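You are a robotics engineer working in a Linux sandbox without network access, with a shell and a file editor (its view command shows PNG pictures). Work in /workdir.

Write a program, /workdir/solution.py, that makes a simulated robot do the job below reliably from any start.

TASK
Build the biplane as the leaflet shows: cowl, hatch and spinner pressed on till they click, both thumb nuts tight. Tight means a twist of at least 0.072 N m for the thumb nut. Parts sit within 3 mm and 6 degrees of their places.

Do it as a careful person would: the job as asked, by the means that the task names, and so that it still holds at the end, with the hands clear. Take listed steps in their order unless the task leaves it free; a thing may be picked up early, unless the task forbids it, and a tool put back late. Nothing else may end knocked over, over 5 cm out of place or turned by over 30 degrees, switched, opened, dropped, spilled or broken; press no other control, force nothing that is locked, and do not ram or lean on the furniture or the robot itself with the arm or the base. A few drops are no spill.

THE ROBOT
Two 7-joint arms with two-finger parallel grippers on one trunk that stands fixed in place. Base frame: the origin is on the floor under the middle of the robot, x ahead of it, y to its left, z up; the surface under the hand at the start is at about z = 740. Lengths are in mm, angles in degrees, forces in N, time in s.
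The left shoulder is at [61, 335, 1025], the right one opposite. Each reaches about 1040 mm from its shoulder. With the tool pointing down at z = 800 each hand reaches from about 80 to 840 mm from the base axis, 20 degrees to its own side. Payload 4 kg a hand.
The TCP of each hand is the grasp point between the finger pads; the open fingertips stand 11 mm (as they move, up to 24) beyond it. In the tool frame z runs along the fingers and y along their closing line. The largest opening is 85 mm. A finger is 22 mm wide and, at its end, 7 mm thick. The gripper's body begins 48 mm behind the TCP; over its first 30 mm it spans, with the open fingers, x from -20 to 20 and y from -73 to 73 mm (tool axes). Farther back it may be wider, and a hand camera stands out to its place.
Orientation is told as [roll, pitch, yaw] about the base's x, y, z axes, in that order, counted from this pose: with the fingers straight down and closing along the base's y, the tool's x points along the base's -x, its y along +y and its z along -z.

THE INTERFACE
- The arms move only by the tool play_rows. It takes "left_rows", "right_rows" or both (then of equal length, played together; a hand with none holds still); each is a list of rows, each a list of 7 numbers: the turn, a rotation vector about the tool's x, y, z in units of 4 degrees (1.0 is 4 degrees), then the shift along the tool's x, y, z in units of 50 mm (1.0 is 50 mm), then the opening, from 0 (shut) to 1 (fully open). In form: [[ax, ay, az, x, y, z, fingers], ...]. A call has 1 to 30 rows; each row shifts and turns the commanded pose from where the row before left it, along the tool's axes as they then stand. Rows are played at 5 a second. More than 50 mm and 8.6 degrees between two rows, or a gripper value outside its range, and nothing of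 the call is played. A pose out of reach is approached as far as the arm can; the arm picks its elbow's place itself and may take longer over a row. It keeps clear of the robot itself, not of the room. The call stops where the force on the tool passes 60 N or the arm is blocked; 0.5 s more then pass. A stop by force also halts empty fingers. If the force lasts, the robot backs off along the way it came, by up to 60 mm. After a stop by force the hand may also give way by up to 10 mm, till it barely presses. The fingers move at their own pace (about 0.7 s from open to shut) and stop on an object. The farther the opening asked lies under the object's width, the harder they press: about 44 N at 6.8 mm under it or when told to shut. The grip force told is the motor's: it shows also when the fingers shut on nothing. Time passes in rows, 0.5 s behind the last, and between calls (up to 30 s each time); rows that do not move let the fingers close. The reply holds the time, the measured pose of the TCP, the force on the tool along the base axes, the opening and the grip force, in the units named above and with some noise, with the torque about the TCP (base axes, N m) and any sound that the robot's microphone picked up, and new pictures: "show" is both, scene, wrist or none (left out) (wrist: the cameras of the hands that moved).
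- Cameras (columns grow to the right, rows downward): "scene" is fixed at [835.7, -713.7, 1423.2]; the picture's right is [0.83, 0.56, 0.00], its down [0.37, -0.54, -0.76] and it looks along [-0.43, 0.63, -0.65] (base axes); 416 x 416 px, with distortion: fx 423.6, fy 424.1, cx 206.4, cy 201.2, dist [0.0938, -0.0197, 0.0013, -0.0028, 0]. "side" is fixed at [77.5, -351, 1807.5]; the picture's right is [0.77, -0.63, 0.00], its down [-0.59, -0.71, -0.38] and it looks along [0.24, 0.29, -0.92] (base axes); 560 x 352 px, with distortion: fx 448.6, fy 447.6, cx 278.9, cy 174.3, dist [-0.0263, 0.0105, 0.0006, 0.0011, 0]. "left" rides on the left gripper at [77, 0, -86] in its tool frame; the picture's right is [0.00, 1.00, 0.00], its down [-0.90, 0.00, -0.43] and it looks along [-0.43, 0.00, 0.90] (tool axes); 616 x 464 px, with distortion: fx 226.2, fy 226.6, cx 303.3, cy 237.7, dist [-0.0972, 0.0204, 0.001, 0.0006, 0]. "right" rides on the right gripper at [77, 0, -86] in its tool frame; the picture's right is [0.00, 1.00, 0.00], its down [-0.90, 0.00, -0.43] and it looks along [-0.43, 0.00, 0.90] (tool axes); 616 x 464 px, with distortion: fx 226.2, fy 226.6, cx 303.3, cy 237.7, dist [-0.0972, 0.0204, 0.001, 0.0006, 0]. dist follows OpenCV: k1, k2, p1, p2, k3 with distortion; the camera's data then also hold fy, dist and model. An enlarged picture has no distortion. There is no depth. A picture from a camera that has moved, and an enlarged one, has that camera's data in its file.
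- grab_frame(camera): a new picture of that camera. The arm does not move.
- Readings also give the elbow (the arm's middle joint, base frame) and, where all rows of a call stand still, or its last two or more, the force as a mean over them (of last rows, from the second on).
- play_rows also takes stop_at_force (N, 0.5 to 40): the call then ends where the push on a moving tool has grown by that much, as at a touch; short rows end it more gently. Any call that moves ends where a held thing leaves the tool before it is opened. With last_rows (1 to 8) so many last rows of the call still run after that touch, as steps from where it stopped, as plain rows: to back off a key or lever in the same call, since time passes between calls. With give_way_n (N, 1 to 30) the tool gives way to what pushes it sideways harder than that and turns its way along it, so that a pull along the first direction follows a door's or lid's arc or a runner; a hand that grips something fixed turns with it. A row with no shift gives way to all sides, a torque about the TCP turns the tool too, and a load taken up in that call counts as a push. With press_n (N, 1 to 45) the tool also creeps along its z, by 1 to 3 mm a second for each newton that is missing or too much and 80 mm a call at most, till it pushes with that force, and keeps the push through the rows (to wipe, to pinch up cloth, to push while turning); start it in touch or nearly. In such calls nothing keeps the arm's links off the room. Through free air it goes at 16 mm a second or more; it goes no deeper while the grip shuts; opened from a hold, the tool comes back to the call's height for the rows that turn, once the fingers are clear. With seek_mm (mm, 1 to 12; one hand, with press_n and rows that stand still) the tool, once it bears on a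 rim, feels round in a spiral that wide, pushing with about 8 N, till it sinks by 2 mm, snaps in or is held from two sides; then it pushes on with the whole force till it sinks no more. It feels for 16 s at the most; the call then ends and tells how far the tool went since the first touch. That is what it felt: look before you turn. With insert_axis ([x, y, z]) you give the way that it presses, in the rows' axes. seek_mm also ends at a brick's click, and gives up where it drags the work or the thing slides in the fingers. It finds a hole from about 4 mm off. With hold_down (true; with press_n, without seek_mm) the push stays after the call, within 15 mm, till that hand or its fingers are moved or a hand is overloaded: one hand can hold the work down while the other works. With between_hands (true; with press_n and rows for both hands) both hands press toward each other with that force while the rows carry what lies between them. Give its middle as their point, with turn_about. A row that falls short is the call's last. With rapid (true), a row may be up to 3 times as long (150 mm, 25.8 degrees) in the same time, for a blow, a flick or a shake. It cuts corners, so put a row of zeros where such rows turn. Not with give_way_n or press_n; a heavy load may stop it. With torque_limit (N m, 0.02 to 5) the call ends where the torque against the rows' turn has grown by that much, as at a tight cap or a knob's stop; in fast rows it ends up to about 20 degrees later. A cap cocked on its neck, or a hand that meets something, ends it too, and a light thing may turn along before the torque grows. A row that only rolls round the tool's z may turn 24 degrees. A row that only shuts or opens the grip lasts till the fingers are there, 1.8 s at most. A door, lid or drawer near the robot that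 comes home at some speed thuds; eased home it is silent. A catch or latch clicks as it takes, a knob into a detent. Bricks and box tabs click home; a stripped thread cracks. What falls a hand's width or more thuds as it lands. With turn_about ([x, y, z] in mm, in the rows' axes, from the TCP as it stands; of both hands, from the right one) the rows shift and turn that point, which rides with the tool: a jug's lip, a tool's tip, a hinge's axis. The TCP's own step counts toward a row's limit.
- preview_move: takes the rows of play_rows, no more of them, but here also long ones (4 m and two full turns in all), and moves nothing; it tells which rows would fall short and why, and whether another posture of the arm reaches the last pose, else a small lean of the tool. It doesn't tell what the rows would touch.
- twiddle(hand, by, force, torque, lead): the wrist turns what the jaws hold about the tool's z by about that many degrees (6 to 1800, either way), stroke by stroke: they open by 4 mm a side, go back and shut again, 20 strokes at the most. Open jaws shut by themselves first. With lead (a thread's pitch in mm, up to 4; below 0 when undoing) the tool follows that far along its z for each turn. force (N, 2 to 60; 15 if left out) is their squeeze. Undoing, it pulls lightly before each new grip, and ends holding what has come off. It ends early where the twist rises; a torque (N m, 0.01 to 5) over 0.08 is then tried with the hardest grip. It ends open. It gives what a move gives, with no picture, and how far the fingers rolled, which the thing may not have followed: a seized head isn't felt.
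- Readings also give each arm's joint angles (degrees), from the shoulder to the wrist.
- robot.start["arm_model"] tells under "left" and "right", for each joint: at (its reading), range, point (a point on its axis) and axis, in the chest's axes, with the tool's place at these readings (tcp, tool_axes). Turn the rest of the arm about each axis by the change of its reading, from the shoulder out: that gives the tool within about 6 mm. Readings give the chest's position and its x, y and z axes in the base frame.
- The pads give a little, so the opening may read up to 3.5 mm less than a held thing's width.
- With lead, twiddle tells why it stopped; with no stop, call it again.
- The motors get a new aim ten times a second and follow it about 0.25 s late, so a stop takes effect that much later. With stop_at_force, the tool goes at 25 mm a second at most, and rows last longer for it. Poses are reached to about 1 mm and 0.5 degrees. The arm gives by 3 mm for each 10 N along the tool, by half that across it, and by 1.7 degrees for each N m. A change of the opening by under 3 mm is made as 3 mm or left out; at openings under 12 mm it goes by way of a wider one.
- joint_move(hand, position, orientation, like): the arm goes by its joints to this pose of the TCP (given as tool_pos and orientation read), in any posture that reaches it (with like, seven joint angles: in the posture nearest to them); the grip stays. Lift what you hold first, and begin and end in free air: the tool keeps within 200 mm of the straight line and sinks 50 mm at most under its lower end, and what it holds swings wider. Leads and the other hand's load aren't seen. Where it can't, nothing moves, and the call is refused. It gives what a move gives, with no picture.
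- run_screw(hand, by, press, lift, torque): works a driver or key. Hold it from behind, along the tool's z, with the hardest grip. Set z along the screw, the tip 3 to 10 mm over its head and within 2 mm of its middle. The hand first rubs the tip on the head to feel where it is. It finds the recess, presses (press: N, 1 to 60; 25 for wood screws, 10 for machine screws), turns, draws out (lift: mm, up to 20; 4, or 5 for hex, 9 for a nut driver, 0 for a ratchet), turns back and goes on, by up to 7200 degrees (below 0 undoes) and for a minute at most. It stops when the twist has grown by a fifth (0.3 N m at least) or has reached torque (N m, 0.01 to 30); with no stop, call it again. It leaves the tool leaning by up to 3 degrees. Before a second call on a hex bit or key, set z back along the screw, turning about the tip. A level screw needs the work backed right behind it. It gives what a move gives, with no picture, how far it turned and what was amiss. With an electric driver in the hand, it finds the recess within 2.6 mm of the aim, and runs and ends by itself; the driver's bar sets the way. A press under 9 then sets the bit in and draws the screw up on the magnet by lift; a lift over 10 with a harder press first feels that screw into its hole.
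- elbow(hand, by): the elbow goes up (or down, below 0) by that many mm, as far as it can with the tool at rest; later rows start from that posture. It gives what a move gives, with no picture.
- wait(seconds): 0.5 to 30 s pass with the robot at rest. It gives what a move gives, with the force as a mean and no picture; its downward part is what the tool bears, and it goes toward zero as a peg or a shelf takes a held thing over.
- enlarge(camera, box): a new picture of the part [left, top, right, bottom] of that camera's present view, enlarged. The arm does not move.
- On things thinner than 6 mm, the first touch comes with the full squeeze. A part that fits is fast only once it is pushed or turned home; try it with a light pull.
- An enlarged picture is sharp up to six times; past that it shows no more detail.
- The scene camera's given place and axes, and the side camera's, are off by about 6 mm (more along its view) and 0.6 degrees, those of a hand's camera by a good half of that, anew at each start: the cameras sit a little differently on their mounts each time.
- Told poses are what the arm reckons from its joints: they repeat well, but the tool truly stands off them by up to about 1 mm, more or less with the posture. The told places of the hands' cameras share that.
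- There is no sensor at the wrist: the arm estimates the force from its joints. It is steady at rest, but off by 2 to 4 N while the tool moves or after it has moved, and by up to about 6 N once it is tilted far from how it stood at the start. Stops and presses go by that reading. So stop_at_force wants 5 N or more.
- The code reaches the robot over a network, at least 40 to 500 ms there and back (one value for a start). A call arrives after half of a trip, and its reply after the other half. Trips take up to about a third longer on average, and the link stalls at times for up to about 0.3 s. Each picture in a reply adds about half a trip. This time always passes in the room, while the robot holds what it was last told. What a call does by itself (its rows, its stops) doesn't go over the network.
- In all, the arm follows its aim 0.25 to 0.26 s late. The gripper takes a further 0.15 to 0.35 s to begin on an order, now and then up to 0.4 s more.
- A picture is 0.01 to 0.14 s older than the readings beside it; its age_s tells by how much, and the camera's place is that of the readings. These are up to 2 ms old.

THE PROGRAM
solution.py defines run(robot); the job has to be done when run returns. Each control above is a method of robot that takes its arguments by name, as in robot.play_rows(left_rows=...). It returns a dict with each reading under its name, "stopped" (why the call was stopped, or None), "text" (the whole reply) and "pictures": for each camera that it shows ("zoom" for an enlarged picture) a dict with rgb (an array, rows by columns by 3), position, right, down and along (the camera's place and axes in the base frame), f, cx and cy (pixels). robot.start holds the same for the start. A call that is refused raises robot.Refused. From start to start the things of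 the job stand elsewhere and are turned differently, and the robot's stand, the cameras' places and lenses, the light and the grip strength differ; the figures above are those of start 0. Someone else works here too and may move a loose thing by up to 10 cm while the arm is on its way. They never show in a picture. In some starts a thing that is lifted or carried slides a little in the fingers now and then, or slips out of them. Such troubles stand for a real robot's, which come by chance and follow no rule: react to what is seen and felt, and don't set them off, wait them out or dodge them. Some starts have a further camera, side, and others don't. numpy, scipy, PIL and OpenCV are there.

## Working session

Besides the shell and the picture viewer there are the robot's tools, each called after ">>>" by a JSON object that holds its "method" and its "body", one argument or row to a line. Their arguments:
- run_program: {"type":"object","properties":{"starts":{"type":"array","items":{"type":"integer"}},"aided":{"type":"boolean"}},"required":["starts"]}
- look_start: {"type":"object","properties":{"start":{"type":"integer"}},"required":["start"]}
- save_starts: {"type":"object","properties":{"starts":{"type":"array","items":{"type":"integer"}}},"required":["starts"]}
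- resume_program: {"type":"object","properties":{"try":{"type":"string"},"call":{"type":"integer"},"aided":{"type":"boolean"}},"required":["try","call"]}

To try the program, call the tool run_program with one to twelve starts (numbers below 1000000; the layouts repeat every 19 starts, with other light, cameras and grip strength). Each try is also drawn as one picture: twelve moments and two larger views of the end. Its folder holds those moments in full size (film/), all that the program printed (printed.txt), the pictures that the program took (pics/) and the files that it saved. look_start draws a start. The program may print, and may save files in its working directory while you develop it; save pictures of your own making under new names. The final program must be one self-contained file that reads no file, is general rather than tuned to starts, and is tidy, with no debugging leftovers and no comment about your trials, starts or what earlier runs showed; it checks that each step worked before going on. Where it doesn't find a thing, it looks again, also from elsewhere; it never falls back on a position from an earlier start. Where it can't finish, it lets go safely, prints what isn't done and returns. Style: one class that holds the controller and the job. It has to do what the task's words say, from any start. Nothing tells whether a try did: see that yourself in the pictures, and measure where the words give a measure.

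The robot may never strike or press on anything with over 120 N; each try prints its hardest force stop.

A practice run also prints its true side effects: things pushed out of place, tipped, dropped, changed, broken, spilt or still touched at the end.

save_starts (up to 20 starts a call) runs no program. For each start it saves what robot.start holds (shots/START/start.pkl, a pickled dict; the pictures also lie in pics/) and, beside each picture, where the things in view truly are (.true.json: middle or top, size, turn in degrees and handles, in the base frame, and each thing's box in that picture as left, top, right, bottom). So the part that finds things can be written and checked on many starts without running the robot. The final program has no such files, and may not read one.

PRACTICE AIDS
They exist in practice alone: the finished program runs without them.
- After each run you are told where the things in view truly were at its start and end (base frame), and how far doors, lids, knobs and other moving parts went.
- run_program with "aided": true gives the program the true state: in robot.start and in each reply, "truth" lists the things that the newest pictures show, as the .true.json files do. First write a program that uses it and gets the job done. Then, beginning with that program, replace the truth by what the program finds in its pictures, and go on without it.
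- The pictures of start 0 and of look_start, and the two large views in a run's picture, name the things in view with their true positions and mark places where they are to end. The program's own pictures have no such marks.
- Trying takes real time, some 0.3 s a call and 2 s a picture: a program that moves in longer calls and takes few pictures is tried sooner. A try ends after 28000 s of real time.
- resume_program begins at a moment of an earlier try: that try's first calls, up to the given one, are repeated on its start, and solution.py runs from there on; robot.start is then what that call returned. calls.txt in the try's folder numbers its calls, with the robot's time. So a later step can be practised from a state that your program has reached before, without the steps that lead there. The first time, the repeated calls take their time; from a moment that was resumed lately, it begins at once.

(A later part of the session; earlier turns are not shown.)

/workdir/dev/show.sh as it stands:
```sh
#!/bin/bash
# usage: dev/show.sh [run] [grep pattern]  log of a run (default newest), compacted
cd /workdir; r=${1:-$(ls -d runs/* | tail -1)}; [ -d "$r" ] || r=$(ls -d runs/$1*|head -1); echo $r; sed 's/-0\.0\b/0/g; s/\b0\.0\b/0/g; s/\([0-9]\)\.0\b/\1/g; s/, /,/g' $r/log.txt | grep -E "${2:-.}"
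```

```bash
cd /workdir; cat > dev/part.sh <<'EOF'
#!/bin/bash
# usage: dev/part.sh RUN_startS "part" [exclude pattern]
cd /workdir; dev/show.sh runs/$1 | awk -v p="==== MOUNT $2" 'index($0,"==== MOUNT"){on=index($0,p)} on' | grep -vE "${3:-NOTHING}" | sed 's/^\[[0-9]*s /[/' | cut -c1-${W:-150}
EOF
chmod +x dev/part.sh; dev/part.sh 040_start152 motor | tail -12;  dev/part.sh 040_start152 propeller "feed clear" | head -50
```

```text
[c474] fit102 fuselage 0.95 doubt 0.25 d [1.2,0.2,-1.3,0.1,-0.3,-0.2]
[c474] fit103 motor 0.89 doubt 0.10 d [0.4,-0.9,-0.4,0,-0.2,-0.2]
[c475] feed clearance 1.64
[c482] push stopped left [0,0.2,-4.2] dF [1,1,1] w 22.1
[c483] RELEASE motor rel seat [0,-0.3,0.4,-0.1,-0.1,-0.3]
[c484] fingers left 32.1 -> 32.5 0.2
[c488] fit104 fuselage 0.97 doubt 0.28 d [0,0.2,-0.2,0,0,-0.2]
[c488] fit105 fuselage 0.95 doubt 0.26 d [1.2,0.3,-1,0.1,-0.3,-0.2]
[c488] fit106 fuselage 0.95 doubt 0.26 d [1.2,0.2,-0.9,0.1,-0.3,0]
[c488] fit107 motor 0.97 doubt 0.09 d [0.1,-0.2,0,0.2,-1.4,0.1]
[c488] ==== DONE motor True rel seat [0.1,-0.2,0.4,0.2,-1.5,0.1]
[c488] CHECKPOINT before propeller call 488 real 754 cpu 139
[c488] ==== MOUNT propeller
[c488] UNWIND left False [100.5,81,109,101.1,-77.1,106.7,-175.3]
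[c494] PLAN propeller left grip [-4,0,-7,0,0,0] gap 16 from [-14.8,335,30,0,0,0] lean 0 to [-88.1,1,44,0,0,-0.5] 0.6s
[c497] fit108 propeller 0.91 doubt 0.18 d [-2.2,-0.7,-0.1,0,0,0]
[c500] fingers left 0 -> 79.6 34.4
[c500] way out [-18,0,0]
[c508] watch True [-48,-149,149] [0.2,-22.2,114.7]
[c511] fit109 motor 0.95 doubt 0.40 d [-0.2,0.1,0.2,0,0,0]
[c511] fit110 motor 0.90 doubt 0.86 d [0.9,-0.1,-0.4,0,0,-0.1]
[c511] fit111 motor 0.91 doubt 0.78 d [1.1,-0.2,-0.5,0,0.1,0]
[c511] fit112 propeller 0.63 doubt 0.19 d [-0.2,-0.6,-0.4,0.4,0.5,-0.5]
[c511] fit113 propeller 0.88 doubt 0.17 d [-0.2,-0.9,-0.5,2.4,-0.9,0.1]
[c511] fit114 propeller 0.89 doubt 0.15 d [0,-0.2,0,0,0,0]
[c511] fit115 propeller 0.87 doubt 0.17 d [-0.2,-0.9,-0.5,2.4,12.7,0.4]
[c511] fit116 propeller 0.89 doubt 0.15 d [0,-0.2,0,0,0.2,0]
[c511] fit117 propeller 0.86 doubt 0.18 d [-0.2,-0.8,-0.5,2.5,-14.5,-0.1]
[c511] fit118 propeller 0.90 doubt 0.15 d [0,-0.2,0,0,-0.3,0]
[c511] fit119 propeller 0.51 doubt 0.30 d [0.4,0,-0.5,1.3,19.5,0.2]
[c511] fit120 propeller 0.52 doubt 0.23 d [0,0,0,0.1,0.6,0]
[c511] fit121 propeller 0.51 doubt 0.20 d [0.1,-0.6,-0.3,-1.5,-17.6,-0.3]
[c511] fit122 propeller 0.54 doubt 0.16 d [0,-0.1,0,0.2,-0.4,0]
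   c512 play_rows {'left hand out of reach,approached as far as the arm can': 'row 1 (row 1: joint 6,7 at its end (1 is at the shoulder); short by 5 m
[c519] push stopped left [16.3,-2.3,-1.7] dF [-2,1,2] w 79.6
[c520] wiggle 1.6 [-0.3,1.3,0.3] [1,1,-2]
[c522] push stopped left [16.3,-3.2,-1.9] dF [0,0,0] w 79.6
[c528] fit123 motor 0.96 doubt 0.40 d [0.9,-0.9,0.3,0,-0.1,0.1]
[c528] fit124 motor 0.99 doubt 0.90 d [1.9,-0.5,-0.7,0,0,0]
[c528] fit125 motor 0.96 doubt 0.79 d [1.2,-0.2,-0.6,0,0,0]
[c528] fit126 propeller 0.88 doubt 0.15 d [0,-0.2,0,0,0,0]
   c529 play_rows {'left hand out of reach,approached as far as the arm can': 'row 1 (row 1: joint 6,7 at its end (1 is at the shoulder); short by 4 m
   c533 play_rows {'left hand out of reach,approached as far as the arm can': 'row 2 (row 2: joint 6,7 at its end (1 is at the shoulder); short by 4 m
   c535 play_rows {'left hand out of reach,approached as far as the arm can': 'row 8 (row 8: joint 6,7 at its end (1 is at the shoulder); short by 3 m
[c536] push stopped left [25.1,-2.6,-2.6] dF [0,0,-1] w 79.6
[c537] wiggle 1.6 [0,1.2,0.3] [-1,1,-1]
[c539] push stopped left [17.3,-2.8,-2.5] dF [1,1,-1] w 79.6
[c540] wiggle 1.6 [-0.3,0.6,0] [0,0,0]
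[c542] push stopped left [16.4,-2.9,-2.5] dF [-3,-2,1] w 79.6
[c548] fit127 motor 0.95 doubt 0.42 d [1.4,0,0.4,0,-0.1,0.1]
[c548] fit128 motor 0.96 doubt 0.87 d [1.8,0.3,-0.2,0,0.1,-0.1]
[c548] fit129 motor 0.91 doubt 0.79 d [0.6,-0.1,-0.3,0,0.1,-0.1]
[c548] fit130 propeller 0.90 doubt 0.14 d [-0.4,0,0.5,0,0.4,0]
   c549 play_rows {'left hand out of reach,approached as far as the arm can': 'row 1 (row 1: joint 6,7 at its end (1 is at the shoulder); short by 4 m
   c555 play_rows {'left hand out of reach,approached as far as the arm can': 'row 7 (row 7: joint 6,7 at its end (1 is at the shoulder); short by 3 m
[c555] push free left [23.8,-3.7,-3.3] dF [1,-1,1] w 79.6
[c557] !! NOT ARRIVED left [24.64,4.21,-3.33,-0.04,0.56,2.5] None
[c557] wiggle 1.6 [0.1,0.4,-0.3] [0,1,-1]
   c558 play_rows {'left hand out of reach,approached as far as the arm can': 'row 12 (row 12: joint 6,7 at its end (1 is at the shoulder); short by 3
[c558] push free left [16.9,-3.1,-3.5] dF [-4,2,0] w 79.6
[c559] wiggle 1.6 [0.4,1.2,-0.7] [1,-2,1]
[c560] push free left [16.4,-4.8,-3.3] dF [0,-1,-1] w 79.6
```

```bash
cd /workdir && dev/show.sh runs/040_start160 "TROUBLE|DROPPED|FAILED|PLANE|NOT ARR|UNW" | cut -c1-140 | head -24; dev/part.sh 040_start160 tailplane "feed clear|fit.*fuselage|fingers" | head -40
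```

```text
runs/040_start160
[225s c120] !! TROUBLE battery RuntimeError('the fingers missed the battery')
[251s c133] PLANE [0.1,-0.5,0,0,0,0] True
[745s c418] DROPPED tailplane row 6 at [165,103,174]
[747s c419] !! TROUBLE tailplane RuntimeError('the tailplane was dropped for a test')
[773s c432] PLANE [0.6,-0.5,0,0,0,-0.1] True
[864s c467] !! NOT ARRIVED right [0.2,0.3,-0.24,0.13,-0.1,-0.1] None
[864s c467] !! TROUBLE tailplane RuntimeError('the fingers missed the tailplane')
[891s c480] PLANE [0.6,-0.4,0,0,0,-0.1] True
[1461s c780] FAILED tailplane
[1485s c791] PLANE [0.4,-0.4,0,0,0,-0.1] True
[1632s c861] DROPPED right wing row 3 at [42,-246,173]
[1635s c862] !! TROUBLE right wing RuntimeError('the right wing was dropped for a test')
[1658s c875] PLANE [0,-2.8,0,0,0,-0.5] True
[1702s c891] !! TROUBLE right wing RuntimeError('the right wing is not where it was')
[1725s c904] PLANE [0.1,-2.8,0,0,0,-0.5] True
[1952s c1047] !! TROUBLE right wing RuntimeError('the right wing slipped out of the fingers')
[1980s c1062] PLANE [0.7,2.9,1.8,-1.8,0.3,2.5] False
[2017s c1079] PLANE [-0.2,0,0,0,0,-0.2] True
[2283s c1245] !! TROUBLE right wing RuntimeError('the right wing does not go home')
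[2324s c1265] PLANE [0.7,3.1,1.4,-1.8,0.3,2.5] False
[2361s c1282] PLANE [0,0.4,0,0,0,-0.3] True
[2616s c1446] !! TROUBLE right wing RuntimeError('the right wing does not go home')
[2656s c1466] PLANE [5.2,6.8,1.8,-3.6,0.5,7.8] False
[c404] ==== MOUNT tailplane
[c409] PLAN tailplane left grip [15,0,1,0,0,90] gap 16 from [70.5,305,12,0,0,0] lean 0 to [149.5,1,60,0,0,0.1] 1.2s
[c412] fit102 tailplane 0.97 doubt 0.09 d [-1.4,0,0.5,0.1,0,0.1]
[c418] DROPPED tailplane row 6 at [165,103,174]
[c419] !! TROUBLE tailplane RuntimeError('the tailplane was dropped for a test')
[c432] PLANE [0.6,-0.5,0,0,0,-0.1] True
[c444] cand105 tailplane [[102,140],[225,183]]
[c456] rec106 tailplane 0.91 [124.5,142.5,14,-13.8,178.9,0.4] awk 180 13.7s
[c456] NO PLAN tailplane 0.0s
[c460] PLAN tailplane right grip [15,-25,4,119,-119,16] gap 16 from [124.6,142.5,13.8,-13.8,179.5,0] lean 15 to None 4.3s
[c463] fit107 tailplane 0.99 doubt 0.11 d [0.2,0.3,0.1,0,0,-0.1]
   c466 play_rows {'stopped': 'stopped in row 1 (right hand): the held thing left the tool'}
[c467] !! NOT ARRIVED right [0.2,0.3,-0.24,0.13,-0.1,-0.1] None
[c480] PLANE [0.6,-0.4,0,0,0,-0.1] True
[c488] rec110 tailplane 0.28 [117.4,180.1,5,179.5,-12,-0.1] awk 180 10.6s
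[c495] cand111 tailplane [[134,148],[224,184]]
[c507] rec112 tailplane 0.20 [114.4,174.2,5,-179.9,-6,0] awk 180 10.7s
[c515] rec113 tailplane 0.38 [225.7,179.1,24,-72.8,67.1,72.6] awk 150 10.2s
[c519] cand114 tailplane []
[c526] cand115 tailplane [[131,149],[227,184]]
[c537] rec116 tailplane 0.28 [115.5,166.5,5.2,-179.6,-12,0.3] awk 180 11.4s
[c545] rec117 tailplane 0.33 [225.7,179.3,23.8,-72.9,67,72.6] awk 150 10.1s
[c549] cand118 tailplane []
[c555] cand119 tailplane [[128,178],[295,69],[293,-47]]
[c583] cand120 tailplane [[132,179],[297,68],[293,-49]]
[c608] cand121 tailplane []
[c614] cand122 tailplane [[129,147]]
[c623] rec123 tailplane 0.28 [73.9,309.7,7.8,-0.2,0.1,0] awk 0 0.6s
[c631] rec124 tailplane 0.15 [153.2,-2.9,60.3,-0.1,0,-1] awk 0 0.6s
[c638] cand125 tailplane [[130,150],[224,183]]
[c650] rec126 tailplane 0.28 [115.6,167,5.2,179.6,12.3,-0.3] awk 180 9.7s
[c658] rec127 tailplane 0.21 [214,186.5,-7,-139.4,-113.8,0] awk 180 7.6s
[c662] cand128 tailplane []
[c669] cand129 tailplane [[129,149],[224,182]]
[c680] rec130 tailplane 0.26 [114.8,171.9,5,-179.8,-7.4,0.1] awk 180 10.5s
[c688] rec131 tailplane 0.26 [213.4,188,-7,-136.2,-117.7,-0.1] awk 180 8.7s
[c692] cand132 tailplane []
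[c698] cand133 tailplane [[123,180],[295,69],[292,-49]]
[c709] rec134 tailplane 0.16 [124.2,182,5,176.9,-33.5,0.1] awk 180 10.0s
[c732] cand135 tailplane [[132,178],[298,68],[294,-49]]
```

```bash
cd /workdir && for s in 155 161 162; do echo == $s; dev/part.sh 040_start$s motor | grep -E "DROPP|rec[0-9]|cand" | head -9; done; echo == 157;  dev/part.sh 040_start157 propeller | grep -E "DROPP|rec[0-9]|cand|TROUB|UNW|PLAN " | head -12; echo == 152; dev/part.sh 040_start152 propeller | grep -E "RELEASE|rec[0-9]|cand" | head -6;  dev/part.sh 040_start152 spinner | grep -E "RELEASE|rec[0-9]|cand|fit.*spinner" | head -8; echo == 156; dev/part.sh 040_start156 spinner | grep -E "RELEASE|rec[0-9]|cand|fit.*spinner|PLAN |DROP" | head -16
```

```text
== 155
[c263] DROPPED motor row 7 at [-46,0,184]
[c287] cand62 motor [[140,-125],[79,-243],[140,-357],[178,-402],[91,367],[177,376],[198,-230],[185,-81],[197,-119],[148,-80],[111,298],[117,-285],[-18
[c295] rec63 motor 0.36 [145.5,-137.2,15.5,-75.3,68.2,-81.9] awk 149 8.6s
[c307] rec64 motor 0.25 [148.7,-336.6,15.8,-60.9,-74.2,60.4] awk 149 7.4s
[c313] cand65 motor [[166,242],[140,297],[198,-279],[109,303],[65,303],[199,-364],[9,64],[100,-376],[91,357],[199,-129],[91,253],[181,-410],[136,-124]
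[c332] cand66 motor [[72,-299],[147,-124],[78,-241],[181,-80],[15,78],[135,-349],[145,-347],[196,-118],[148,-79],[146,-400],[163,-184],[256,68]]
[c344] rec67 motor 0.25 [143.1,-145.1,23.7,-62.8,39.4,-102.3] awk 111 9.0s
[c355] cand68 motor [[71,305],[161,241],[107,305],[137,-198],[7,64],[89,358],[90,255],[198,-125],[147,-94],[191,-87],[137,-126]]
[c374] cand69 motor [[166,-397],[166,-94],[196,-360],[115,-301],[137,-360],[54,-296],[198,-128],[9,71],[137,-126],[197,286],[266,-133]]
== 161
[c393] DROPPED motor row 8 at [-46,0,155]
[c416] rec86 motor 0.16 [7.8,84.6,0,-24,87.7,23.9] awk 90 5.8s
[c420] cand87 motor [[167,370],[166,-395],[166,-89],[77,-242],[140,-125],[142,-358],[90,366],[161,229],[54,-285],[-188,35],[308,-184],[314,-84]]
[c443] rec88 motor 0.23 [155.3,-136.7,16.5,122.5,-117.3,15.2] awk 14 7.2s
[c450] cand89 motor [[166,-403],[169,242],[85,-370],[135,-269],[113,304],[118,-303],[67,303],[135,-365],[6,73],[94,357],[93,253],[55,-294],[139,287],[
[c475] cand90 motor [[135,-277],[70,-299],[135,-207],[143,-124],[79,-240],[196,-246],[142,-361],[144,-219],[150,-399],[181,-79],[14,79],[148,-79],[196
[c494] cand91 motor [[168,244],[110,306],[68,304],[136,-200],[53,-299],[6,69],[91,356],[183,-87],[92,255],[198,288],[149,-95],[134,-260],[197,-125],[-
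[c513] cand92 motor [[166,-398],[165,-93],[116,-299],[133,-362],[196,-360],[54,-299],[4,79],[198,-126],[138,-126],[70,-372]]
[c521] rec93 motor 0.27 [155.2,-136.7,16.5,120.2,-119.4,14.9] awk 14 7.1s
== 162
[c450] DROPPED motor row 2 at [-43,196,185]
[c474] cand94 motor [[59,-301],[85,-243],[-81,191],[166,-88],[165,-394],[142,-126],[137,-358],[198,-358],[196,-123],[173,373],[91,364],[116,-306],[106
[c494] rec95 motor 0.30 [-87.3,170.9,15.6,-71.8,74.2,-87] awk 149 10.9s
[c499] cand96 motor [[166,241],[167,-403],[86,-370],[141,-265],[143,-202],[109,303],[137,-364],[65,303],[-89,181],[91,356],[198,-225],[195,-129],[91,2
[c518] cand97 motor [[166,-89],[69,-299],[-83,192],[145,-125],[80,-241],[142,-355],[196,-125],[153,-399],[197,-219],[197,-292],[116,-314],[63,303],[19
[c536] rec98 motor 0.25 [144.4,-154.6,19.5,5.3,-28.6,-93] awk 48 4.9s
[c553] rec99 motor 0.24 [-94.3,191.1,18.7,20.5,-32.9,124.2] awk 48 11.3s
[c557] cand100 motor [[108,305],[66,304],[-91,182],[157,241],[135,-220],[89,357],[89,255],[166,-75],[149,-95],[196,-125],[-72,-380],[141,-127],[134,28
[c572] cand101 motor [[165,-95],[197,-126],[116,-301],[53,-296],[136,-125],[165,-372],[72,-372],[196,286],[162,226],[-71,-362],[283,-67]]
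== 157
[c347] PLAN propeller left grip [-4,0,-7,0,0,0] gap 16 from [-14.8,335,30,0,0,0] lean 0 to [-86.9,0.9,44,0,0,0.2] 0.6s
[c357] DROPPED propeller row 10 at [-117,0,143]
[c358] !! TROUBLE propeller RuntimeError('the propeller was dropped for a test')
[c380] rec76 propeller 0.85 [-113.2,17.3,0,1.9,90,-2] awk 90 1.4s
[c385] PLAN propeller left grip [-6,0,10,-156,0,90] gap 16 from [-113.2,17.3,0,2,90,-2] lean 30 to [-87.1,0.7,44,180,0.2,0] 2.6s
[c393] UNWIND left True [-92.1,-35.2,-161.2,137.7,95.3,17.6,-164.9]
[c397] !! TROUBLE propeller Refused('it found no way there; nothing moved')
[c405] UNWIND left False [-153.3,-40.3,-134.3,130.2,-55.5,62.9,2.7]
[c426] rec81 propeller 0.46 [-99.8,151.5,13.6,13.2,3.1,59.8] awk 26 7.2s
[c433] cand82 propeller [[-106,151]]
[c445] rec83 propeller 0.45 [-102.5,152.6,16.4,17,3.9,59.5] awk 33 7.0s
[c449] cand84 propeller [[-101,151]]
== 152
[c701] RELEASE propeller at [-95.5,160.9,8.9,-1.4,-1.4,-1.2] awk 3
[c725] rec161 propeller 0.32 [-103.5,170.2,6.7,-1.7,180,0] awk 0 6.6s
[c731] cand162 propeller [[205,415]]
[c741] cand163 propeller [[-99,158],[90,-69]]
[c750] rec164 propeller 0.36 [-93.9,171.5,6.7,-180,2.5,-0.1] awk 0 6.2s
[c760] cand165 propeller []
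[c908] fit186 spinner 0.36 doubt 0.39 d [0.8,2.7,0,0,0,-0.1]
[c908] fit187 spinner 0.33 doubt 0.63 d [0.8,2.7,0,0.2,-0.3,-0.4]
[c929] rec190 spinner 0.28 [-43.3,-336,30.1,-0.1,-3.5,-0.8] awk 4 3.0s
[c933] cand191 propeller []
[c933] cand192 spinner [[-59,-342]]
[c941] rec193 spinner 0.32 [-42.3,-335.9,30.4,0.1,-3.5,-0.3] awk 4 2.9s
[c947] cand194 propeller [[-99,157]]
[c956] rec195 propeller 0.33 [-93.7,173.7,6.7,180,-3.2,0] awk 0 7.1s
== 156
[c475] PLAN spinner right grip [-12,0,-6,0,0,0] gap 16 from [-52.2,-340,30,0,-3.5,0] lean 4 to [-94.7,1.4,44,0,0,0.2] 0.6s
[c478] fit101 spinner 0.45 doubt 0.46 d [-0.4,-2.1,0,0,0,-0.1]
[c478] fit102 spinner 0.45 doubt 0.64 d [-0.4,-2.2,0,0,-0.3,0]
[c502] rec105 spinner 0.92 [-60,-339.3,13.5,8,-49,4.4] awk 55 2.3s
[c502] NO PLAN spinner 0.6s
[c504] PLAN spinner right grip [-12,0,-2,174,0,47] gap 16 from [-60,-339.3,13.5,-163.2,-1.4,-74.6] lean 19 to None 0.2s
[c507] fit106 spinner 0.80 doubt 0.44 d [4.6,1.4,0.1,0,0,0.5]
[c517] RELEASE spinner at [-29.6,-240.9,5.2,-179.9,-2.9,0.3] awk 0
[c527] rec107 spinner 0.99 [-28.2,-238.5,8.4,-180,-3.8,-0.1] awk 0 0.8s
[c529] PLAN spinner right grip [-12,0,6,-180,0,0] gap 16 from [-28.2,-238.5,8.4,180,3.8,0] lean 0 to [-95.3,1,44,180,0.1,0] 0.5s
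[c532] fit108 spinner 0.34 doubt 0.39 d [-1.8,-1.3,0,0,0,-0.5]
[c532] fit109 spinner 0.32 doubt 0.64 d [-2.5,-1.2,-0.2,0,-0.4,-0.8]
[c557] cand112 spinner [[3,-292]]
[c565] rec113 spinner 1.00 [-1.7,-296.7,8.4,-83.4,159.5,0] awk 0 0.8s
[c567] PLAN spinner right grip [-12,0,6,-180,0,0] gap 16 from [-1.7,-296.7,8.4,-83.4,159.5,0] lean 0 to [-95.5,0.7,44,180,0.1,0] 0.6s
[c570] fit114 spinner 0.98 doubt 0.23 d [-1.6,-0.5,0,0,0,-0.8]
```

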